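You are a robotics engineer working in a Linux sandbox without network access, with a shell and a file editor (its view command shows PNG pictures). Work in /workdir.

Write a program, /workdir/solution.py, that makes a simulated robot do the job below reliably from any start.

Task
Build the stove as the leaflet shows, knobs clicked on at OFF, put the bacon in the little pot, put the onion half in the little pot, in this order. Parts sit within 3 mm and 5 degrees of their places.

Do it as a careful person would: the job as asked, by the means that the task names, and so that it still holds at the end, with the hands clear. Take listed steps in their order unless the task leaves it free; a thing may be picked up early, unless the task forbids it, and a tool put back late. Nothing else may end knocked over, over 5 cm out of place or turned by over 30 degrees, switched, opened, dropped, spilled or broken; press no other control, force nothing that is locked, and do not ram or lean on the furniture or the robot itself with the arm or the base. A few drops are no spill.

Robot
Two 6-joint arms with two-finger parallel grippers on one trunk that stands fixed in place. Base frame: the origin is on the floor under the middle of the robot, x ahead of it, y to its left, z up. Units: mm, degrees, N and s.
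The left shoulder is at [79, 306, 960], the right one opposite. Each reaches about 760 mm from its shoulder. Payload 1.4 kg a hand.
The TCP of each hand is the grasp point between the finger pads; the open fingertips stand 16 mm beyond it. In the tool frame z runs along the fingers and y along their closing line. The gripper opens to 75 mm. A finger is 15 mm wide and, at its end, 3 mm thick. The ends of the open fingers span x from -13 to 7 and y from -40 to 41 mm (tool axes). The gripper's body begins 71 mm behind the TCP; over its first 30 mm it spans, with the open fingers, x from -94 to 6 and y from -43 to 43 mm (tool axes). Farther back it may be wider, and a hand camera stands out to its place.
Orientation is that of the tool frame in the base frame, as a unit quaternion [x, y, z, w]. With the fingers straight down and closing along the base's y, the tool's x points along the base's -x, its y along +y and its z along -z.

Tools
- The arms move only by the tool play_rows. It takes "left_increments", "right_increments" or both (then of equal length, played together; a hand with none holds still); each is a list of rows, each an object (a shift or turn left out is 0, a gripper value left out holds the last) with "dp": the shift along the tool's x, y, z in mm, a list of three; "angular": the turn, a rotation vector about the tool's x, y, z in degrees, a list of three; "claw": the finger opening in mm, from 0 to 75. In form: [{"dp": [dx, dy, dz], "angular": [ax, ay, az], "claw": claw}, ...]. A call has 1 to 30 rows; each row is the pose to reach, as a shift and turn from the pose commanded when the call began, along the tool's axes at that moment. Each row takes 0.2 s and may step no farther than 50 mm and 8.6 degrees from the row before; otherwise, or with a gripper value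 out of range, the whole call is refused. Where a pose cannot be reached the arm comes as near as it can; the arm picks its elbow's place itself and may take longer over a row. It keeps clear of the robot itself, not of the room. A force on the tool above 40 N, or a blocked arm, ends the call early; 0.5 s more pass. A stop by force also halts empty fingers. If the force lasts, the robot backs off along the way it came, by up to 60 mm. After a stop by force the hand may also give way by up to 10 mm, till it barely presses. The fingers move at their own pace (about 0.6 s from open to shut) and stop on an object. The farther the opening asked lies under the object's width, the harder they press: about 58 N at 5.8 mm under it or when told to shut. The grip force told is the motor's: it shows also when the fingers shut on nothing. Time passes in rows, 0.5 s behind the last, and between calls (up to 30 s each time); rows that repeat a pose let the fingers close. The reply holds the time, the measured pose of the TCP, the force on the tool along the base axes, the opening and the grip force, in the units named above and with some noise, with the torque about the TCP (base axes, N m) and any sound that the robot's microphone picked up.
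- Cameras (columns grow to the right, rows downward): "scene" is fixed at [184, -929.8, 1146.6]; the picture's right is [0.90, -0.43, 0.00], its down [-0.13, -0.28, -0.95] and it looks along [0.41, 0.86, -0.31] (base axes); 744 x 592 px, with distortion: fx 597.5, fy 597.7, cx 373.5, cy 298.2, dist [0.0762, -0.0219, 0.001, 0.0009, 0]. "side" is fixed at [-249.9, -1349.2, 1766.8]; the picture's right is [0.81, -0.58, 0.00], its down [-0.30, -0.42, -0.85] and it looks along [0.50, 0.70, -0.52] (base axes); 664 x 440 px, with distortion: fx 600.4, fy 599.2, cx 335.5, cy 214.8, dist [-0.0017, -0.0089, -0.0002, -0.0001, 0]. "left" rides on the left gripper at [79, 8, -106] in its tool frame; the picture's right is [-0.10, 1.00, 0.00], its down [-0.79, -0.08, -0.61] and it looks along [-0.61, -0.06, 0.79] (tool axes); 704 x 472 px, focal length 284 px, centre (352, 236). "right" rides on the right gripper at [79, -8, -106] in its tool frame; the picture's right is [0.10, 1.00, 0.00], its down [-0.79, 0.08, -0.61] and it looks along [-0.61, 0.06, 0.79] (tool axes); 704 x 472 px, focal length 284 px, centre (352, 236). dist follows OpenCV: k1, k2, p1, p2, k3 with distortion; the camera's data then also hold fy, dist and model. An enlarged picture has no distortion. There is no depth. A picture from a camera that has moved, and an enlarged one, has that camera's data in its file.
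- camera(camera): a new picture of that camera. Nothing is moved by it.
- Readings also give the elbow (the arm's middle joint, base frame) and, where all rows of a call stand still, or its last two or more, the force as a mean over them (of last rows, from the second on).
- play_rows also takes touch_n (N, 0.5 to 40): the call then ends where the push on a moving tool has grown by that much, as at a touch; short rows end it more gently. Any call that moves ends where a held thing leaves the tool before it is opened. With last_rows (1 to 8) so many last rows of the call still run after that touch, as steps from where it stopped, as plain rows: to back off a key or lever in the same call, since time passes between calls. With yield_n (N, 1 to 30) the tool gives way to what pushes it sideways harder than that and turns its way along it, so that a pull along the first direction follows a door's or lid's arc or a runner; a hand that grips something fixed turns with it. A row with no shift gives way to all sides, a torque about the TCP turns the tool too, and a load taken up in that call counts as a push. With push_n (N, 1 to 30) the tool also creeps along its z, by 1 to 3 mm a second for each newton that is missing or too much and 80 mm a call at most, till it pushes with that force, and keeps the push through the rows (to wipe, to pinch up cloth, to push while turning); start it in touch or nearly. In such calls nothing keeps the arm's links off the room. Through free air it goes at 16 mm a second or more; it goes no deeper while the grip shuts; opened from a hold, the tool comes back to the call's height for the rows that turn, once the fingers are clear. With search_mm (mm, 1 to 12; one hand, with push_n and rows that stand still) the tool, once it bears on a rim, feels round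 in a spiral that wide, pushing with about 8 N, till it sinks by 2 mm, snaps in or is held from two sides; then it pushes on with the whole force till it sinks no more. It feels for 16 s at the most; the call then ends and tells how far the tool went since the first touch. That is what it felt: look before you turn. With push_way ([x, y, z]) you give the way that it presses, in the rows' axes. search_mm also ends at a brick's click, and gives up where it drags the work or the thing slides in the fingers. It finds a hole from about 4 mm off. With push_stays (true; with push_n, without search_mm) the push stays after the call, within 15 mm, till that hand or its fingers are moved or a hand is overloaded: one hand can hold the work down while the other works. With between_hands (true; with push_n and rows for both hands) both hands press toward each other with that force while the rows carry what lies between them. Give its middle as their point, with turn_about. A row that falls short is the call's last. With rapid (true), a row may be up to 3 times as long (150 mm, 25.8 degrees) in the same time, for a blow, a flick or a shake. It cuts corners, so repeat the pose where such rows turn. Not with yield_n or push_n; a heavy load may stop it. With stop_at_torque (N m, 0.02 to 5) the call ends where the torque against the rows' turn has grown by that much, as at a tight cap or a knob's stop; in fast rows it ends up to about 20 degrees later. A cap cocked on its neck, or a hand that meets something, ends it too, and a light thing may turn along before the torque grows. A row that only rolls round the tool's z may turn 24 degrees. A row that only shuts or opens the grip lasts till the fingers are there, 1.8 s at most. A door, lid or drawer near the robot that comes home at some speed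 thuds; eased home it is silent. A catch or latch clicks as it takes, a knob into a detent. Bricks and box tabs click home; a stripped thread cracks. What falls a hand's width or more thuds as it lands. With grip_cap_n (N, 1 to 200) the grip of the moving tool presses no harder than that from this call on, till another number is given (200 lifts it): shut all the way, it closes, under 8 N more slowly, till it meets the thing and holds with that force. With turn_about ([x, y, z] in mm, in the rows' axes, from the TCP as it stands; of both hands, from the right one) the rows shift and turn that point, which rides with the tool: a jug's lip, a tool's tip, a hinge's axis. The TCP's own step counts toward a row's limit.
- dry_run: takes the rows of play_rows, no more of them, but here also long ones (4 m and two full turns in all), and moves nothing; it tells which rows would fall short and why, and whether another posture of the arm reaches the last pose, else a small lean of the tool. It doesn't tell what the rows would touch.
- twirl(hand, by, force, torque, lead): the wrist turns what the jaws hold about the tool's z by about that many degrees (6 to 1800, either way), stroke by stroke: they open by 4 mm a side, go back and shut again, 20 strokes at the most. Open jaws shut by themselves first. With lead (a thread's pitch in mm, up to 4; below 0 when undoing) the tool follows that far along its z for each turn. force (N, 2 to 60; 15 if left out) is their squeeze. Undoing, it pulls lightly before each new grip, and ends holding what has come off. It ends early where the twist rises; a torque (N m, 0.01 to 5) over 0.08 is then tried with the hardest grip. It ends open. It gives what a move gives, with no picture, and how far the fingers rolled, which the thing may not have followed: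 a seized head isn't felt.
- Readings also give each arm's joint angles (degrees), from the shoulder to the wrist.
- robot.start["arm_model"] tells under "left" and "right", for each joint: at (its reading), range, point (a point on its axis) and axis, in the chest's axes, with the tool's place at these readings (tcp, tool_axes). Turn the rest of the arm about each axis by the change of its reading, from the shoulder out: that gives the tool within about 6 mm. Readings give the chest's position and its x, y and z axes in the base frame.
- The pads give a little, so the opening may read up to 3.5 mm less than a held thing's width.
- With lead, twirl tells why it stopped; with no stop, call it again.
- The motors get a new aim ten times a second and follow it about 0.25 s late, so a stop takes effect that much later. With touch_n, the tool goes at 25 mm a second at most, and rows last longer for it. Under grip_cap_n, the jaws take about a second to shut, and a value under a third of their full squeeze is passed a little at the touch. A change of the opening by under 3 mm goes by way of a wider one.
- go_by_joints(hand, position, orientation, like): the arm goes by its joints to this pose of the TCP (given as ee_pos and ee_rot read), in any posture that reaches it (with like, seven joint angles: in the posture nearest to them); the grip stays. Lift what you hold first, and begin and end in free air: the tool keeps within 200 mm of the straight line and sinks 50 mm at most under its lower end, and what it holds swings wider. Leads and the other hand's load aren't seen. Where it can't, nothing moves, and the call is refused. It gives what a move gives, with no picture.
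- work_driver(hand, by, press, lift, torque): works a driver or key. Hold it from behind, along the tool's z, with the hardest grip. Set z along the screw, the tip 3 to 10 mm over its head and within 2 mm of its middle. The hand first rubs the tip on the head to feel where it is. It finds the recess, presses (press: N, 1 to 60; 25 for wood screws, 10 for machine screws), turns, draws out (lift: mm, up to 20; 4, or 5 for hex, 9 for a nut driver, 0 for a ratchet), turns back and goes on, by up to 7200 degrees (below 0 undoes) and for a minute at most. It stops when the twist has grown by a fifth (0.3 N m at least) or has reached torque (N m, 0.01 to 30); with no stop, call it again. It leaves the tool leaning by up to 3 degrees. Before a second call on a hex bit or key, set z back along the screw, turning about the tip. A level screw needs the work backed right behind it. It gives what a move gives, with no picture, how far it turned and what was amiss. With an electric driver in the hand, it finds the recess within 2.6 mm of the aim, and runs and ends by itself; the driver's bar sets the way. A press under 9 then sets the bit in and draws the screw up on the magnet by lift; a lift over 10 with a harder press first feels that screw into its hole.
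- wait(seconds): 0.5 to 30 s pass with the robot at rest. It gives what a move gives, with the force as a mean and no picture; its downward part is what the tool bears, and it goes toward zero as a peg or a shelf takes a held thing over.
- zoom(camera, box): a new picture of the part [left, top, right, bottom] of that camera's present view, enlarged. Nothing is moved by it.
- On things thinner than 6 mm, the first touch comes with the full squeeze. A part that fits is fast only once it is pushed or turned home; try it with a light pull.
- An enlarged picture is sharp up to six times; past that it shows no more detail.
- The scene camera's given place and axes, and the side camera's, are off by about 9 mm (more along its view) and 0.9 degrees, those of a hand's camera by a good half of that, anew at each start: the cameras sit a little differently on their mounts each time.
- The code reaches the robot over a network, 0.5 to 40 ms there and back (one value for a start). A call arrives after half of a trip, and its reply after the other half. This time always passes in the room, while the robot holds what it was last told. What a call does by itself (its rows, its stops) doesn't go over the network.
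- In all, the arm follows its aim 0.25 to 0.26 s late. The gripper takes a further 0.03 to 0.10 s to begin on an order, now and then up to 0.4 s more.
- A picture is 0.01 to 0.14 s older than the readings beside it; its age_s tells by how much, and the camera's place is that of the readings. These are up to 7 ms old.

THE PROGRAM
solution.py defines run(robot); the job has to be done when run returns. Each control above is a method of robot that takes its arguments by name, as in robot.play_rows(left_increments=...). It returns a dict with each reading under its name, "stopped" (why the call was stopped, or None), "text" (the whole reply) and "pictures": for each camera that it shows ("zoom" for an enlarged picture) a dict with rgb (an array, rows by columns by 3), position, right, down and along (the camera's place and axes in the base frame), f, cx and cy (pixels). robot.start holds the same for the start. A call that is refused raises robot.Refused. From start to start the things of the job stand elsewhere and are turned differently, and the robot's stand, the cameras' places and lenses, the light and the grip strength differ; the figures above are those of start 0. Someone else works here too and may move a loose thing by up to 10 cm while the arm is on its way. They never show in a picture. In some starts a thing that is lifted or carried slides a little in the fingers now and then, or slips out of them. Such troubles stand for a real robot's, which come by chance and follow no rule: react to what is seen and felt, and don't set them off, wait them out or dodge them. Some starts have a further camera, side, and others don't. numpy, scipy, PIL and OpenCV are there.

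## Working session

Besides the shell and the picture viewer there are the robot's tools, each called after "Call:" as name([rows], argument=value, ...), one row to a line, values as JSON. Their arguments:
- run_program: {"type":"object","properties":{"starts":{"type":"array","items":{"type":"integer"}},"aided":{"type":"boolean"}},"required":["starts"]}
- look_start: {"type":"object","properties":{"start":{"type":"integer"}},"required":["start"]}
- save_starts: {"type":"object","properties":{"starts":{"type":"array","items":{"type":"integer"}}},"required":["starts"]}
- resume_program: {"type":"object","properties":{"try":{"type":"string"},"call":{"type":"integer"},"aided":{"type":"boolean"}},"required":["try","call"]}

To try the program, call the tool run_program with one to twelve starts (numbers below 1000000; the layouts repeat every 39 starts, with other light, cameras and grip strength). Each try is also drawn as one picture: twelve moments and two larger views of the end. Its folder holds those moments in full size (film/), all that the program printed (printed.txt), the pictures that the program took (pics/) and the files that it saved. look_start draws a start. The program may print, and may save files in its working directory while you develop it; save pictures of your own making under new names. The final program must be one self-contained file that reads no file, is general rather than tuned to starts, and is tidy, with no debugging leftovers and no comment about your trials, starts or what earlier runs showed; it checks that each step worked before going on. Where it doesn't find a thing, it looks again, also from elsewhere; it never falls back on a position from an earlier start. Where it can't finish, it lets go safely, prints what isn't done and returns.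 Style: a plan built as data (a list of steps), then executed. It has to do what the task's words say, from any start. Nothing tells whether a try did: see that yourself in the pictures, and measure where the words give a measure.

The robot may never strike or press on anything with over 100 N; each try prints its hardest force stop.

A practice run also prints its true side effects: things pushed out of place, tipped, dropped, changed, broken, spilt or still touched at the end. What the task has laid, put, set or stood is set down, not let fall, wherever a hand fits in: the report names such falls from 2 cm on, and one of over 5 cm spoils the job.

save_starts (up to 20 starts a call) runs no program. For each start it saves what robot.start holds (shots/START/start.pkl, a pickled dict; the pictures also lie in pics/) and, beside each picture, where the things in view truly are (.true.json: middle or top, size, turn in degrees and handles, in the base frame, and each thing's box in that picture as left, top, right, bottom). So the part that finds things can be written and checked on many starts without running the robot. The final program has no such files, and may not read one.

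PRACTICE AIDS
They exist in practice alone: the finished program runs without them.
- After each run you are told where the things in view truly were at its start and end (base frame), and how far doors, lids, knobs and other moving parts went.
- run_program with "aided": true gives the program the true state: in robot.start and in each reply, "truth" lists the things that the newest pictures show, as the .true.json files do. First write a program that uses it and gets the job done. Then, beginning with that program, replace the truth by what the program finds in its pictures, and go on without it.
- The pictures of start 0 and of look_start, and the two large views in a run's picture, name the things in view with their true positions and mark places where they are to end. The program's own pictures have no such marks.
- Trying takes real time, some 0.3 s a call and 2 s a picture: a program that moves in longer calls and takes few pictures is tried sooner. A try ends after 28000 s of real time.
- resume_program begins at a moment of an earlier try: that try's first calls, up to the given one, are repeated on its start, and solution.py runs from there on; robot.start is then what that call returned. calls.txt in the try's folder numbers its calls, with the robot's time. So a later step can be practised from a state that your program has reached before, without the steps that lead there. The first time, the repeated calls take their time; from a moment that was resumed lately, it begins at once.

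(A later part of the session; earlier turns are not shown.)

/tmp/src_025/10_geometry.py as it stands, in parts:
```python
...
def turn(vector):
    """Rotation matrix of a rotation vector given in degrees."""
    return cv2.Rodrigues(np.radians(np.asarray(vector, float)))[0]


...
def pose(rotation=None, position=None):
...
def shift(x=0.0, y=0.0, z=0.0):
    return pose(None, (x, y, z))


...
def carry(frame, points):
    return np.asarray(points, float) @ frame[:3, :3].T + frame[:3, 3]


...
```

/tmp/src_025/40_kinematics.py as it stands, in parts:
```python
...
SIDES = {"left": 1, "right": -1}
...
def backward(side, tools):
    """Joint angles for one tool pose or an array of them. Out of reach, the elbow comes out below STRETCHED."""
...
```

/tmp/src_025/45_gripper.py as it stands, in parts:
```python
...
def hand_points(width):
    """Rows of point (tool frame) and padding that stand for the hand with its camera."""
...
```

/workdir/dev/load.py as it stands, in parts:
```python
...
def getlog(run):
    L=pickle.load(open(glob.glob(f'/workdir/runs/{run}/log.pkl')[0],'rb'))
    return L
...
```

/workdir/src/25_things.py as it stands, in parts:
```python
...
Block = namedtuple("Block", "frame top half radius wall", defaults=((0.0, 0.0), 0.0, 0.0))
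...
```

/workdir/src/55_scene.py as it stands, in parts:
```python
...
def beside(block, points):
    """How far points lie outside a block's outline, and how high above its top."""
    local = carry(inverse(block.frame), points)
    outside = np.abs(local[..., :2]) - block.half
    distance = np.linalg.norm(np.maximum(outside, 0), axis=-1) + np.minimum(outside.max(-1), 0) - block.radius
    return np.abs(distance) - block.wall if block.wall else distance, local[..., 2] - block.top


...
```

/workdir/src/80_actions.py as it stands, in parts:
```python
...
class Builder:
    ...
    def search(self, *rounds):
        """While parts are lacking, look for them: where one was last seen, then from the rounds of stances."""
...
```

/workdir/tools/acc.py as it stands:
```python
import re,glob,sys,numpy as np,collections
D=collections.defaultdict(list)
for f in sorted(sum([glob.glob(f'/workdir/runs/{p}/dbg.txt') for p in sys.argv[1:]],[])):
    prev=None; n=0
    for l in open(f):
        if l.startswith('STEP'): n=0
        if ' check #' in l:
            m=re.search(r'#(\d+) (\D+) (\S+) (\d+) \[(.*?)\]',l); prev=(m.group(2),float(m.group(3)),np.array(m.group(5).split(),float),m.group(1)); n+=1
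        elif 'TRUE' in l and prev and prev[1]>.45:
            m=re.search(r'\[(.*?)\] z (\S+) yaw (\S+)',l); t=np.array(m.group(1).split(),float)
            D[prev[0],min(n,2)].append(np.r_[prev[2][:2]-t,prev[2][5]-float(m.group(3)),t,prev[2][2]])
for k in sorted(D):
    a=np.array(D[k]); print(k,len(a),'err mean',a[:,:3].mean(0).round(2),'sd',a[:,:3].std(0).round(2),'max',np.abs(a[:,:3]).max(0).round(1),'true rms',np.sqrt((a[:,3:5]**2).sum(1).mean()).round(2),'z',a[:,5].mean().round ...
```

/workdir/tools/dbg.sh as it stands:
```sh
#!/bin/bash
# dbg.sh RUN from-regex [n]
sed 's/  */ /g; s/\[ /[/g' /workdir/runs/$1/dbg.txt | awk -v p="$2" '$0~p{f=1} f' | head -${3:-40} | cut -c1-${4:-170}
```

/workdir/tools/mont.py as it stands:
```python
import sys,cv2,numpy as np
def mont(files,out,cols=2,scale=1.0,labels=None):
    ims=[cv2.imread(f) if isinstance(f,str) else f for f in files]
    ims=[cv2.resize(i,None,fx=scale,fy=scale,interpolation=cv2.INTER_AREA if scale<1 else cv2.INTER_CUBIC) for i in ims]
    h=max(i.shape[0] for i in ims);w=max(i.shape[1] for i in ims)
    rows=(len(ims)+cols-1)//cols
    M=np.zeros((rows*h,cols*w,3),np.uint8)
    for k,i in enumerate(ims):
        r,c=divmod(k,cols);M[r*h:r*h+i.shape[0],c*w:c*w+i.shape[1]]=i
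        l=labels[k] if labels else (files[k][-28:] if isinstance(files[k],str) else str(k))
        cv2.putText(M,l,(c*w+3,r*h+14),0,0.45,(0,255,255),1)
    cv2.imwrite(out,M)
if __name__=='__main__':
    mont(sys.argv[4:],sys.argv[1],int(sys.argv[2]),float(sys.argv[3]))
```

```bash
cd /workdir && export OMP_NUM_THREADS=1 OPENBLAS_NUM_THREADS=1; cat > /tmp/a.py <<'E'
exec(open('/workdir/dev/load.py').read())
for run in ['027_start2']:
    L=getlog(run); cmd={}
    for n,(name,kw,rep) in enumerate(L['calls']):
        if name=='go_by_joints': h=kw['hand']; cmd[h]=pose(Rotation.from_quat(kw['orientation']).as_matrix(),kw['position']); print(n,'anchor',h); continue
        if name!='play_rows': continue
        h='left' if 'left_increments' in kw else 'right'; rows=kw[h+'_increments']
        got=pose(Rotation.from_quat(rep[h+'_ee_rot']).as_matrix(),rep[h+'_ee_pos'])
        m=re.search(r"row (\d+): the arm would meet([^)]*)",rep['text'])
        P=hand_points(rep[h+'_width'])
        def near(c):
            W=carry(c,P[:,:3]); g=np.maximum(*beside(Block(shift(30),857,(125,425),10),W))-P[:,3]; i=g.argmin(); return float(g[i].round(1)),P[i],W[i].round(0)
        if m and n in (52,57,187,202):
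            k=int(m.group(1))-1; c=cmd[h]@pose(turn(rows[k]['angular']),rows[k]['dp'])
            j=backward(SIDES[h],c); print(run,n,m.group(0),len(rows)); print('   cmd',c[:3,3],j,near(c)); print('   got',got[:3,3],near(got))
        c=cmd[h]@pose(turn(rows[-1]['angular']),rows[-1]['dp'])
        short=re.search(rf"as far as the arm can: row [\d, ]*\b{len(rows)} \(", rep["text"])
        cmd[h]=got if rep['stopped'] or short else c
E
python /tmp/a.py; sed 's/  */ /g; s/\[ /[/g' runs/027_start2/dbg.txt | grep -v "^candidate\| stove \|line up\|kept/slid\|REPLY" | sed -n 1,200p | awk '/STEP click the left/{c++} c>=1' | head -42 | cut -c1-180
```

```text
0 anchor left
1 anchor right
027_start2 52 row 20: the arm would meet the robot's body; short by 5.0 mm and 0.0 degrees 25
   cmd [ 174.4  -156.04  883.25] [68.31 31.21 90.74 40.18 83.58 86.84] (-0.8, array([ 6.  , 39.85, 16.  ,  0.  ]), array([ 157., -127.,  856.]))
   got [ 174.8 -154.3  896. ] (10.7, array([-6.8 , 39.85, 16.  ,  0.  ]), array([ 170., -122.,  868.]))
027_start2 57 row 14: the arm would meet the robot's body; short by 10.0 mm and 0.0 degrees 17
   cmd [ 201.71 -113.23  829.26] [ 56.96  37.62 102.26  68.67 101.02  20.06] (-1.7, array([  6.  ,  58.42, -46.  ,   0.  ]), array([163., -54., 852.]))
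   got [ 204.7 -113.   845. ] (3.7, array([  6.  ,  52.99, -32.  ,   0.  ]), array([169., -64., 857.]))
67 anchor right
75 anchor left
027_start2 187 row 16: the arm would meet the robot's body; short by 9.0 mm and 1.0 degrees 21
   cmd [ 173.32 -229.26  877.65] [70.4  51.78 57.06 55.55 80.44 84.38] (-5.1, array([ 6.  , 40.15, 16.  ,  0.  ]), array([ 157., -198.,  852.]))
   got [ 174.8 -228.3  894.5] (9.6, array([-6.8 , 40.15, 16.  ,  0.  ]), array([ 172., -195.,  867.]))
201 anchor left
027_start2 202 row 16: the arm would meet the robot's body; short by 10.0 mm and 0.0 degrees 21
   cmd [ 176.92 -230.82  880.89] [ 70.02  42.09  77.04  37.91  79.86 102.64] (-3.5, array([-6.8 , 40.15, 16.  ,  0.  ]), array([ 162., -203.,  851.]))
   got [ 183.  -228.6  898.2] (10.9, array([-6.8 , 40.15, 16.  ,  0.  ]), array([ 168., -201.,  868.]))
214 anchor left
260 anchor left
318 anchor left
323 anchor left
335 anchor left
351 anchor left
368 anchor left
385 anchor left
402 anchor left
419 anchor left
436 anchor left
STEP click the left knob on at OFF 106.95
 leg knob left 6.67 tilt 0.00 final True [64.05 58.75 62.69 58.12 89.6 -95.29] [17.8 50.76 68.28 61.39 89.7 41.91]
 inspect #15 knob 0.79 218 [-0.49 -4.95 -3.05 0.08 -0.23 0.27] lean 0.65 z 756.92
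 leg knob left 4.54 tilt 0.00 final True [64.46 60.24 60.55 58.75 89.84 -94.62] [17.8 50.76 68.28 61.39 89.7 41.91]
 take miss [-0.25 0.44 -0.24 0.19 -0.04 0.16]
 gripped 30.60 32 59.70 [-0.34 0.67 -0.85 0.2 -0.04 0.16]
 in hand #16 knob 0.71 163 [0.92 -0.04 0.41 -0.14 0.31 -0.09] lean 0.68 z 835.77
 lowered [0.99 -0.88 -0.53 -0.33 -0.16 -0.14] (-0.30 0.00 3.20)
 push 6 [-0.12 0.01 -0.32 0. 0.02 -0. ] (-1.00 0.00 3.70)
 push 9 [0.36 -0.04 -1.99 0.03 0.01 -0. ] (4.20 -2.00 8.20)
 check #17 knob 0.73 220 [-0.37 -0.55 -0.03 0.08 0.1 -0.08] lean 0.13 z 798.29
 TRUE knob [-0.03 0.25] z 809.00 yaw 0.00 tilt 0
STEP click the right knob on at OFF 168.92
 leg knob left 13.21 tilt 36.00 final True [61.79 41.61 97.38 31.31 82.3 83.44] [-7.58 63.26 60.91 77.96 59.98 51.46]
 inspect #18 knob 0.74 206 [3.32 4.24 -11.64 -1.33 0.77 0.82] lean 30.86 z 747.99
 leg knob right 48.07 tilt 45.00 final False [55.37 47.51 99.72 59.26 102.32 20.61] [37.71 54.88 81.25 71.3 86.93 19.66]
 inspect #19 knob 0.78 209 [2.47 0.98 1.99 0.33 -1.45 -0. ] lean 32.33 z 749.98
 leg knob right 47.54 tilt 45.00 final False [55.55 46.63 100.28 58.64 103.14 21.24] [37.71 54.88 81.25 71.3 86.93 19.66]
 inspect #20 knob 0.75 214 [0.03 -4.21 1.95 -0.32 0.09 -0.52] lean 32.22 z 751.93
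 leg knob right 35.91 tilt 36.00 final False [45.66 28.86 121.73 37.26 92.58 32.85] [30.54 54.84 90.18 69.94 77.56 16.68]
 inspect #21 knob 0.73 213 [1.61 2.46 -0.58 0.38 -0.2 0.04] lean 32.43 z 751.36
 leg knob right 49.20 tilt 36.00 final False [41.95 25.89 126.23 31.95 88.02 37.19] [30.54 54.84 90.18 69.94 77.56 16.68]
 inspect #22 knob 0.74 214 [-0.49 -0.21 -0.32 -0.18 -0.07 -0.07] lean 32.50 z 751.04
TROUBLE no hold on the knob was found
STEP click the right knob on at OFF 219.65
 leg knob left 41.81 tilt 36.00 final False [62.72 52.16 77.44 50.57 85.63 67.2 ] [47.69 69.36 56.71 75.57 59.72 51.34]
 inspect #23 knob 0.00 0 [-229.46 109.36 -751.04 14.12 30.66 -53.63] lean 0.00 z 0.00
TROUBLE the knob is not where it was
STEP click the right knob on at OFF 242.54
 leg knob left 28.16 tilt 36.00 final False [63.16 51.82 77.59 50.5 85.98 69.08] [47.69 69.36 56.71 75.57 59.72 51.34]
 inspect #26 knob 0.78 184 [-3.18 2.94 -3.07 -0.31 0.27 -1.41] lean 32.60 z 749.61
 leg knob left 44.03 tilt 36.00 final False [63.24 51.41 79.23 49.21 85.61 67.75] [47.69 69.36 56.71 75.57 59.72 51.34]
 take miss [0.2 0.61 -1.31 -0.02 -0.1 0.01]
 take miss [2.42 -3.14 0.31 -0.41 -0.41 -0.03]
 take miss [-1.24 1.17 0.55 0.49 0.56 -0.03]
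 gripped 30.50 32 60.20 [-1.67 1.29 0.68 0.5 0.7 -0.03]
 in hand #27 knob 0.79 150 [0.44 0.08 -0.57 -1.5 0.37 0.42] lean 1.65 z 772.76
 lowered [-0.14 0.28 -0.12 -0.12 0.09 0.22] (-0.30 0.40 1.50)
STEP click the right knob on at OFF 323.94
 leg knob left 4.56 tilt 8.00 final True [64.39 44.06 90.02 37.78 88.71 -5.51] [10.29 38.75 90. 44.36 86.26 -24.42]
 inspect #28 knob 0.75 211 [-1.16 1.58 -4.49 0.08 -0.08 0.39] lean 0.11 z 752.57
 leg knob left 5.10 tilt 8.00 final True [64.47 43.89 90.72 37.28 88.88 -5.06] [10.29 38.47 89.73 44.91 86.26 -24.42]
```

```bash
cd /workdir && export OMP_NUM_THREADS=1 OPENBLAS_NUM_THREADS=1; cat runs/02[457]_*/dbg.txt | grep "^ *stove" | awk '$3>250{print int($2*20)/20}' | sort -n | uniq -c | tr '\n' ';'; cat dev/t_fits.py; python dev/t_fits.py 027_start2 83w
```

```text
      1 0.3;      1 0.4;     32 0.45;     72 0.5;    119 0.55;    108 0.6;    104 0.65;    121 0.7;    114 0.75;      9 0.8;"""usage: t_fits.py run idx... : overlay of logged fits by view index"""
exec(open('/workdir/dev/load.py').read())
L=getlog(sys.argv[1]); ims=[]
SH=[k.shape for k in ALLK]+[STOVE,BOARD]
for a in sys.argv[2:]:
    whole=a.endswith('w'); i=int(a.rstrip('w'))
    v=logview(L,i); fs=[f for f in L['fits'] if f['i']==i]
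    if not fs: ims.append(v.rgb[...,::-1].copy()); continue
    f=fs[-1]; v.frame=f['view']; k=ALLK[f['kind']]; K=1 if whole else 3
    im=draw(v,[(k.shape,f['frame'])],[(SH[j],fr) for j,fr in f['others']],k=K,r=.7 if whole else 1.2)
    im=im if whole else crop(v,im,f['frame']@shift(z=k.height/2),k.radius+25,k=K,out=420)
    cv2.putText(im,'%d %s %.2f'%(i,f['what'],f['score']),(4,16),0,.55,(0,0,255),2); ims.append(im)
h=max(i.shape[0] for i in ims); w=max(i.shape[1] for i in ims); cols=max(1,min(len(ims),1420//w))
out=np.zeros((h*-(-len(ims)//cols),w*cols,3),np.uint8)
for n,i in enumerate(ims): out[n//cols*h:n//cols*h+i.shape[0],n%cols*w:n%cols*w+i.shape[1]]=i
cv2.imwrite('/workdir/view/f.png',out)
```

View /workdir/view/f.png

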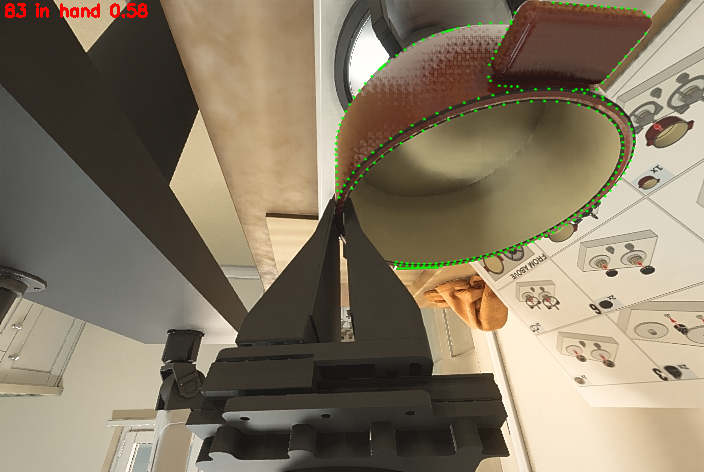

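```bash
cd /workdir && export OMP_NUM_THREADS=1 OPENBLAS_NUM_THREADS=1; for r in 027_start3 027_start4 027_start8 027_start9 025_start6; do echo == $r; sed 's/  */ /g; s/\[ /[/g' runs/$r/dbg.txt | grep -v "REPLY\|take miss" | grep -B3 -A4 "TROUBLE.*held thing" | grep -v "^candidate.* 0\.[0-3][0-9] \[" | cut -c1-150; done
```

```text
== 027_start3
 inspect #41 pan support 0.68 382 [-1.41 -0.91 4.1 0.73 -0.15 -0.09] lean 0.71 z 753.37
 leg pan support left 1.81 tilt 8.00 final True [-42.45 51.46 71.34 51.99 96.93 48.34] [-4.16 47.6 68.62 58.62 95.54 42.08]
 gripped 6.80 6.40 60.20 [0.09 1.71 1.74 0.62 0.06 -0.35]
TROUBLE the left arm did not get there: stopped in row 11 (left hand): the held thing left the tool; the commanded pose is now the measured one
STEP put a pan support round the left burner 500.43
candidate pan support [420.63 630.61 749.61] 0.78 0.63 [416.06 627.67 753.25] 0.68 47.41
== 027_start4
 inspect #38 black cover 0.82 109 [1.28 -0.79 1.45 0.42 -0.04 -0. ] lean 0.27 z 743.08
 leg black cover left 4.12 tilt 33.00 final True [19.2 23.3 140.01 -14.82 89.23 -0.62] [15.27 54.13 62.91 31.3 86.98 -4.14]
 gripped 54.60 56 59.30 [0.44 -0.8 0.23 -0.01 -0.42 0.13]
TROUBLE the left arm did not get there: stopped in row 10 (left hand): the held thing left the tool; the commanded pose is now the measured one
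STEP put a black cover on the right ring 460.44
candidate black cover [397.51 203.77 743.33] 0.95 0.76 [394.01 200.94 744.06] 0.46 0.00
--
 inspect #52 little pot 0.63 298 [1.47 0.07 1.37 -0.15 0.2 -0.08] lean 0.25 z 752.47
 leg little pot left 2.13 tilt 33.00 final True [44.98 45.03 86.45 16.6 86.6 -3.96] [19.29 46.96 61.25 41.65 78.75 -17.79]
 gripped 5.10 3.50 60.00 [0.33 0.19 -1.05 -0. -0.13 -0.42]
TROUBLE the left arm did not get there: stopped in row 11 (left hand): the held thing left the tool; the commanded pose is now the measured one
STEP put the little pot on the right support 653.30
candidate little pot [472.51 -41.23 751.1 ] 0.30 0.54 [462.45 -41.24 754.27] 0.50 -92.78
== 027_start8
 inspect #24 alloy base 0.79 282 [0.61 1.15 -0.86 -0.12 -0.16 -0. ] lean 0.21 z 753.34
 leg alloy base left 4.82 tilt 22.00 final True [-10.94 19.67 136.11 2.72 89.83 -0.92] [17.55 54.71 62.19 41.71 90.9 2.84]
 gripped 57.30 57 57.70 [0.31 0.53 0.14 -0.13 -0.15 0.03]
TROUBLE the left arm did not get there: stopped in row 9 (left hand): the held thing left the tool; the commanded pose is now the measured one
STEP put an alloy base on the left tube 320.97
candidate alloy base [386.62 363.46 754.54] 0.94 0.60 [383.49 362.56 753.26] 0.28 0.00
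== 027_start9
 inspect #43 pan support 0.68 371 [0.6 0.38 0.95 0.15 -0.28 -0.2 ] lean 0.39 z 752.69
 leg pan support left 0.98 tilt 8.00 final True [-24.75 49.4 76.06 47.62 86.83 -24.83] [29.11 51.96 61.27 59.7 87.26 -15.81]
 gripped 6.80 6.40 52.00 [-0.08 -0.08 -1.22 -0.13 0.12 -0.23]
TROUBLE the left arm did not get there: stopped in row 9 (left hand): the held thing left the tool; the commanded pose is now the measured one
STEP put a pan support round the right burner 527.68
candidate pan support [510. 495.28 751.12] 0.76 0.65 [511.46 493.85 753.27] 0.46 43.92
== 025_start6
 inspect #54 little pot 0.65 292 [-4.34 4.13 -6.15 -0.42 1.05 -3.23] lean 0.69 z 749.62
 leg little pot right 5.69 tilt 53.00 final True [-3.38 46.68 96.13 -12.91 75.79 -11.79] [23.98 54.63 58.35 15.89 77.82 -9.66]
 gripped 5.10 3.50 51.80 [1.08 -0.18 0.36 0.5 -0.08 -0.97]
TROUBLE the right arm did not get there: stopped in row 14 (right hand): the held thing left the tool; the commanded pose is now the measured one
STEP put the little pot on the right support 815.31
candidate little pot [633.13 -264.93 749.99] 0.28 0.63 [625.91 -254.89 751.56] 0.45 -113.99
```

```bash
cd /workdir && for r in 027_start8 027_start9; do echo == $r; tools/dbg.sh $r "STEP put the little pot" 200 | awk '/STEP put the bacon/{exit} 1' | grep -v "REPLY\|kept/slid\|line up\|take miss" | cut -c1-150; done; python tools/acc.py '027*'
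```

```text
== 027_start8
STEP put the little pot on the right support 659.14
 leg little pot right 5.44 tilt 33.00 final True [8.71 39.99 93.22 26.24 115.72 48.16] [46.64 48.59 57.88 41.16 92.95 5.54]
 inspect #53 little pot 0.63 293 [0.54 -0.75 -1.73 0.11 -0.17 0. ] lean 0.05 z 753.54
 leg little pot right 3.08 tilt 33.00 final True [8.56 40.11 93.56 25.55 115.59 48.04] [46.64 48.59 57.88 41.16 92.95 5.54]
 gripped 4.80 3.50 58.10 [0.76 1.47 0.71 0.87 0.26 0.13]
 in hand #54 little pot 0.67 208 [-0.05 -2.49 0.53 2.35 0.04 -0.96] lean 2.61 z 854.33
 stove 0.61 1062.74 [0.95 -2.66 -0.06 0.07 0.32 -0.39]
 lowered [1.18 -2.23 0.13 0.61 1.32 -0.21] (-6.20 -6.30 -1.90)
 stove 0.54 995.77 [0.15 0.56 0.27 0.06 0.02 0.06]
 check #55 little pot 0.67 261 [-2.18 2.05 0.25 -0.06 -0.07 -0.52] lean 0.09 z 846.48
 TRUE little pot [-2.23 1.06] z 870.00 yaw -1.00 tilt 0
 stove 0.57 594.76 [0.34 0.42 -0.2 -0.02 0.01 -0.04]
 check #56 little pot 0.57 261 [-2.23 1.72 0.39 -0.3 -0.33 -0.11] lean 0.44 z 846.74
 TRUE little pot [-2.23 1.06] z 870.00 yaw -1.00 tilt 0
 stove 0.58 1275.88 [0.74 0.72 0.78 0.14 0.05 0.1 ]
 check #57 little pot 0.65 252 [-2.41 1.71 0.13 0.06 0.11 -0.2 ] lean 0.12 z 846.72
 TRUE little pot [-2.23 1.06] z 870.00 yaw -1.00 tilt 0
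TROUBLE the little pot does not sit right
STEP put the little pot on the right support 727.84
 leg little pot left 3.01 tilt 8.00 final True [14.09 25.98 90.13 56.34 89.8 -0.73] [13.8 25.51 90.99 56.07 89.82 -0.83]
 inspect #58 little pot 0.65 285 [1.46 0.3 0.23 -0.1 -0.77 0.09] lean 0.89 z 847.61
 leg little pot left 0.56 tilt 0.00 final True [14.1 33.16 80.07 66.45 90. -0.67] [13.86 33.31 80.21 67.04 89.95 -0.81]
 gripped 4.80 3.50 57.70 [0.86 0.65 -0.52 -0.18 -0.09 0.37]
 in hand #59 little pot 0.59 213 [-0.88 3.15 3.33 -3.19 0.95 -0.98] lean 3.03 z 862.89
 stove 0.60 703.29 [-0.2 0.38 -0.29 0.07 0.37 0.17]
 lowered [0.21 0.19 1.52 -0.03 -0.44 0.13] (-3.50 1.20 -3.80)
 stove 0.55 936.82 [0.99 0.2 1.14 -0.17 -0.2 0.14]
 check #60 little pot 0.63 300 [0.1 -1.36 -0.3 -0.02 0.55 1.04] lean 0.55 z 846.29
 TRUE little pot [0.02 -1.75] z 870.00 yaw 0.00 tilt 0
 stove 0.57 830.32 [0.56 -0.54 0.9 -0.27 0.09 0.07]
 check #61 little pot 0.59 293 [1.38 -2.02 0.56 -1.32 -0.25 0.59] lean 1.34 z 847.24
 TRUE little pot [0.02 -1.75] z 870.00 yaw 0.00 tilt 0
== 027_start9
STEP put the little pot on the right support 577.60
 leg little pot right 4.60 tilt 33.00 final True [8.34 31.94 107.98 11.84 73.11 -28.09] [43.39 47.08 60.07 40.13 91.73 3.03]
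 inspect #49 little pot 0.53 269 [-0.7 -2.12 -0. 0.2 -0.81 -0.57] lean 0.66 z 751.96
 leg little pot right 2.37 tilt 33.00 final True [8.12 31.28 109.57 9.97 73.21 -27.72] [43.39 47.08 60.07 40.13 91.73 3.03]
 gripped 4.70 3.50 51.40 [0.7 -1.31 0.04 0.28 0.14 0.73]
 in hand #50 little pot 0.64 205 [0.36 2.79 1.15 -2.79 0.54 1.56] lean 4.10 z 854.01
 stove 0.57 1033.65 [1.7 -3.6 1.2 -0.31 -0.07 -0.07]
 lowered [1.85 -3.66 -0.42 1.4 1.2 1.04] (-3.70 -3.50 -3.40)
 stove 0.58 1127.70 [-0.68 0.96 1.4 -0.08 -0.23 0.18]
 check #51 little pot 0.58 268 [2.6 3.96 -0.62 0.23 0.09 -178.98] lean 0.16 z 844.00
 TRUE little pot [3. 4.] z 870.00 yaw 1.00 tilt 0
 stove 0.59 1501.97 [0.91 0.65 1.11 -0.05 -0.3 -0. ]
 check #52 little pot 0.68 251 [3.39 3.76 0.06 -0.24 -0.22 0.55] lean 0.33 z 844.82
 TRUE little pot [3. 4.] z 870.00 yaw 1.00 tilt 0
TROUBLE the little pot does not sit right
STEP put the little pot on the right support 643.36
 leg little pot left 3.38 tilt 22.00 final True [36.16 45.65 59.95 53.22 85.97 -7.53] [36.15 44.11 62.88 51.82 86.06 -8.17]
 inspect #53 little pot 0.62 283 [1.18 -0.82 0.04 -0.03 -0.76 0.18] lean 0.58 z 845.55
 leg little pot left 1.44 tilt 22.00 final True [36.37 45.17 61.03 51.98 86.51 -7.32] [36.15 44.11 62.88 51.82 86.06 -8.17]
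 gripped 4.40 3.50 52.30 [-0.12 0.69 0.03 0.31 -0.23 0.34]
 in hand #54 little pot 0.65 240 [2.11 -2.81 2.09 2.4 0.76 -0.63] lean 3.12 z 861.24
 stove 0.68 170.32 [0.23 1.04 0.65 0.27 0.29 0.07]
 lowered [-0.89 0.51 -0.23 -0.41 0.25 -0.05] (-2.60 1.30 -3.50)
 stove 0.52 844.49 [0.48 -0.36 0.59 -0.16 0.04 0.1 ]
 check #55 little pot 0.61 281 [-1.33 -2.27 -0.11 0.58 -0.64 179.88] lean 0.55 z 844.74
 TRUE little pot [-2. -2.] z 870.00 yaw 0.00 tilt 0
 stove 0.54 1218.87 [0.45 -0.45 0.8 -0.13 -0.05 -0.03]
 check #56 little pot 0.67 300 [-1.7 -2.42 -0.03 -0.83 -0.01 -179.28] lean 0.53 z 844.88
 TRUE little pot [-2. -2.] z 870.00 yaw 0.00 tilt 0
TROUBLE the little pot does not sit right
STEP put the little pot on the right support 696.03
 leg little pot left 3.33 tilt 22.00 final True [36.76 45.19 60.86 52.87 88.76 -2.42] [36.47 45.52 60.43 52.66 88. -3.19]
 inspect #57 little pot 0.65 288 [0.86 -1.31 0.33 -0.82 -0.44 -0.69] lean 0.52 z 846.00
 leg little pot left 1.49 tilt 22.00 final True [36.6 44.15 62.68 51.25 88.08 -3.05] [36.47 45.52 60.43 52.66 88. -3.19]
 gripped 4.60 3.50 51.80 [-0.3 0.55 1.12 0.09 -0.29 -0.35]
 in hand #58 little pot 0.63 245 [1.35 -2.44 2.75 2.66 0.56 0.8 ] lean 2.70 z 860.47
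 stove 0.72 170.45 [0.55 0.78 0.45 0.17 0.24 0.06]
 lowered [-0.46 -0.18 -0.19 -0.31 0.3 0.21] (-2.80 2.80 -3.70)
 stove 0.53 851.00 [0.12 -0.4 0.44 -0.19 0.04 0.05]
 check #59 little pot 0.61 285 [0.58 0.58 -0.22 0.35 0.28 -0.41] lean 0.45 z 844.68
 TRUE little pot [0. 1.] z 870.00 yaw 0.00 tilt 0
('alloy base', 1) 12 err mean [ 0.09 -0.07  0.  ] sd [0.62 0.37 0.  ] max [1.2 0.8 0. ] true rms 0.74 z 0.16 0.61
('alloy base', 2) 1 err mean [ 0.98 -0.95  0.  ] sd [0. 0. 0.] max [1. 1. 0.] true rms 0.0 z 2.29 0.0
('black cover', 1) 13 err mean [ 0.3   0.08 -0.  ] sd [0.53 0.89 0.  ] max [1.2 1.9 0. ] true rms 1.3 z 0.44 0.75
('black cover', 2) 6 err mean [0.56 0.4  0.  ] sd [0.5  0.73 0.  ] max [1.3 1.1 0. ] true rms 1.38 z 0.74 0.51
('brass ring', 1) 12 err mean [0.32 0.58 0.  ] sd [0.8  0.57 0.  ] max [1.6 1.7 0. ] true rms 1.28 z -0.2 0.49
('knob', 1) 12 err mean [ 0.14  0.33 -0.07] sd [0.54 0.58 1.49] max [1.1 1.4 2.5] true rms 0.33 z -0.53 0.49
('little pot', 1) 13 err mean [ 0.2   0.24 14.02] sd [ 0.48  0.42 85.27] max [  0.8   1.  180. ] true rms 1.97 z -0.16 0.31
('little pot', 2) 5 err mean [  0.37   0.08 -35.49] sd [ 0.53  0.48 71.9 ] max [  1.4   0.7 179.3] true rms 3.11 z 0.22 0.22
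('pan support', 1) 12 err mean [ 0.16  0.27 -0.04] sd [0.5  0.8  0.28] max [1.  1.4 0.6] true rms 1.13 z 0.32 0.29
('pan support', 2) 2 err mean [ 0.19  0.11 -0.4 ] sd [0.35 0.16 0.36] max [0.5 0.3 0.8] true rms 1.24 z -0.06 0.06
```

```bash
cd /workdir && export OMP_NUM_THREADS=1 OPENBLAS_NUM_THREADS=1; for r in $(ls runs | grep '^02[57]_'); do tools/dbg.sh $r "STEP put the little pot" 200 | awk '/STEP put the bacon/{exit} 1' | grep "line up\|lowered\|TRUE" | sed 's/line up \[0\. [-0-9.]* 0\. /(/; s/ 0\. *\]/)/; s/lowered/L/; s/TRUE little pot/T/; s/z 870.00//; s/tilt 0/\n/' | tr '\n' ' ' | sed 's/  */ /g; s/T \[[^]]*\] yaw [-0-9.]* T/T/g;s/T \[[^]]*\] yaw [-0-9.]* T/T/g; s/\(yaw [-0-9.]*\)/\1\n/g' | sed "s/^/${r:2:1}_${r:9} /"; done | cut -c1-260
```

```text
5_0  (0.44 0.07) (-0.39 0.01) (0.54 -0.02) (-0.1 -0.03) L [0.77 0.14 4.03 0.15 -0.22 -0.09] (-1.60 -0.80 -1.50) L [0.72 0.08 3.65 0.14 -0.18 -0.1 ] (-5.10 -3.00 -1.00) (-1.15 0.41) (-0.49 0.05) (0.03 0.01) L [0.12 0.12 -0.65 0.24 -0.17 -0.32] (-5.80 -3.70 -4.0
7_3  7_4  (-0.22 -0.57) (-0.17 -0.48) (-0.03 -0.44) (-0.02 -0.23) L [1.2 -0.2 1.38 -0.21 -0.44 -0.1 ] (-2.10 -2.80 -3.20) (-0.52 0.26) (-0.48 -0.26) (-0.39 -0.28) (0.14 0.22) L [0.78 -0.01 -0.27 0.53 -0.25 0.02] (-4.10 1.50 -3.60) T [0.) yaw 0.00
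7_4  7_7  (-0.59 0.02) (-0.57 -0.02) (-0.56 -0.04) (-0.24 -0.06) L [-0.66 -0.79 -1.35 0.11 0.42 0.23] (-7.30 -6.40 -6.60) T [1.) yaw 0.00
7_7  7_8  (-0.21 -1.19) (-0.17 -0.14) L [1.18 -2.23 0.13 0.61 1.32 -0.21] (-6.20 -6.30 -1.90) T [-2.23 1.06] yaw -1.00
7_8  (0.16 -0.47) (-0.03 -0.46) (-0.04 -0.42) (-0.01 -0.06) L [0.21 0.19 1.52 -0.03 -0.44 0.13] (-3.50 1.20 -3.80) T [0.02 -1.75] yaw 0.00
7_8  7_9  (-0.32 -1.53) (-0.12 -1.06) (-0.08 -1.) (-0.05 -0.93) L [1.85 -3.66 -0.42 1.4 1.2 1.04] (-3.70 -3.50 -3.40) T [3. 4.] yaw 1.00
7_9  (-0.35 0.05) (-0.17 0.04) L [-0.89 0.51 -0.23 -0.41 0.25 -0.05] (-2.60 1.30 -3.50) T [-2. -2.] yaw 0.00
7_9  (-0.41 0.14) (-0.31 0.15) (-0.32 0.15) (-0.31 0.15) L [-0.46 -0.18 -0.19 -0.31 0.3 0.21] (-2.80 2.80 -3.70) T [0. 1.] yaw 0.00
7_9  
```

```bash
cd /workdir && export OMP_NUM_THREADS=1 OPENBLAS_NUM_THREADS=1; cat > /tmp/a.py <<'E'
exec(open('/workdir/dev/load.py').read())
for run in sys.argv[1:]:
    L=getlog(run); print(run); n=0
    for f in L['follow']:
        if f['held']=='little pot':
            n+=1
            if n<9: print(len(f['path']),'ways',f['ways'].astype(int),'got-want',(f['got']-f['want']).round(2),'order-got',(f['order']-f['got']).round(2),'got',f['got'][[1,3,4,5]].round(2),'tr',f['trim'][3:5].round(1))
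E
python /tmp/a.py 027_start9 027_start8 | sed 's/  */ /g; s/\[ /[/g'
```

```text
027_start9
21 ways [1 -1 1 -1 1 1] got-want [-0.05 0.9 0.44 -0.1 -0.48 0.24] order-got [0.35 -5.1 -0.89 -3.87 2.72 -0.51] got [47.15 42.62 90.62 6.87] tr [0. 0.]
6 ways [1 -1 1 -1 1 -1] got-want [-0.56 0.66 0.99 -0.48 -0.66 -0.2 ] order-got [0.86 -4.85 -1.46 -3.73 3.15 -1.63] got [45.07 36.01 94.1 5.4 ] tr [0. 0.]
1 ways [0 0 0 -1 -1 0] got-want [-0.39 0.1 0.07 0.06 0.82 -0.23] order-got [0.39 -2.37 -1.59 -4.16 0.18 -0.8 ] got [45.17 35.8 93.22 5.17] tr [0. 0.]
1 ways [0 0 0 0 -1 0] got-want [-0.19 0. -0. 0.01 0.42 -0.2 ] order-got [0.19 -2.27 -1.52 -3.09 -0. -0.82] got [45.18 35.88 92.59 4.97] tr [-0. -0.6]
1 ways [0 0 0 0 -1 0] got-want [-0.1 0. -0.01 -0.07 0.63 -0.05] order-got [0.1 -2.27 -1.51 -3.02 -0.52 -0.96] got [45.18 35.87 92.23 4.92] tr [-0. -0.8]
1 ways [0 0 0 0 -1 0] got-want [-0.04 -0.02 -0.02 -0.08 0.77 -0.04] order-got [0.04 -2.25 -1.5 -3.03 -1.1 -0.95] got [45.16 35.87 92.08 4.88] tr [-0. -1.2]
1 ways [0 -1 0 0 0 0] got-want [-0.21 0.51 -0.04 0.07 -0.48 -0. ] order-got [0.21 -4.69 -1.49 -3.28 0.35 -1.04] got [44.81 35.98 91.62 4.88] tr [-0. -1.8]
3 ways [1 1 0 0 1 0] got-want [-0.26 -0.13 0.22 -0.27 -0.59 -0.07] order-got [0.56 -0.54 -1.74 -2.81 1.15 -0.95] got [45.02 35.79 91.67 4.81] tr [-0. -1.8]
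027_start8
25 ways [1 -1 1 -1 -1 -1] got-want [-0.11 1.92 -1.01 0.66 -0.73 0.16] order-got [0.41 -6.2 0.54 -4.79 -1.46 0.13] got [50.61 48.49 90.69 5.96] tr [0. 0.]
5 ways [-1 -1 1 -1 -1 1] got-want [-0.38 1.51 -0.6 0.53 -0.19 0.07] order-got [0.08 -5.78 0.11 -4.86 -2.2 1.76] got [48.46 42.32 88.43 6.43] tr [0. 0.]
1 ways [0 0 0 -1 -1 0] got-want [-0.07 0.22 -0.14 0.23 -0.09 -0.04] order-got [0.07 -2.54 -1.39 -4.33 -2.47 1.15] got [48.68 42.35 87.15 6.38] tr [0. 0.]
1 ways [0 -1 0 0 0 0] got-want [-0.17 0.44 -0.04 0.08 -0.08 -0.01] order-got [0.17 -4.71 -1.49 -3.31 -1.81 1.13] got [48.57 42.43 87.08 6.37] tr [-0.1 0. ]
3 ways [1 1 0 0 0 0] got-want [-0.21 -0.18 0.09 -0.01 0.01 0.03] order-got [0.51 -0.43 -1.61 -3.1 -1.92 1.07] got [48.78 42.44 87.11 6.4 ] tr [-0.1 0. ]
9 ways [-1 1 1 -1 -1 0] got-want [-0.02 0.26 0.2 -0.53 -0.37 -0.02] order-got [-0.28 -0.24 -0.24 1.18 -2.18 0.01] got [32.39 68.11 88.71 0.51] tr [0. 0.]
5 ways [-1 -1 1 -1 -1 -1] got-want [0.03 0.23 0.2 -0.47 0.49 0.07] order-got [-0.33 -3.28 -0.28 0.75 -3.27 -0.64] got [29.98 62.14 86.28 -1.7 ] tr [0. 0.]
1 ways [0 0 0 1 -1 0] got-want [0.21 0.05 0.09 -0.18 0.45 0.09] order-got [-0.21 -1.58 -1.09 1.83 -3.23 0.05] got [30.04 62.3 86.27 -1.6 ] tr [0. 0.]
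```

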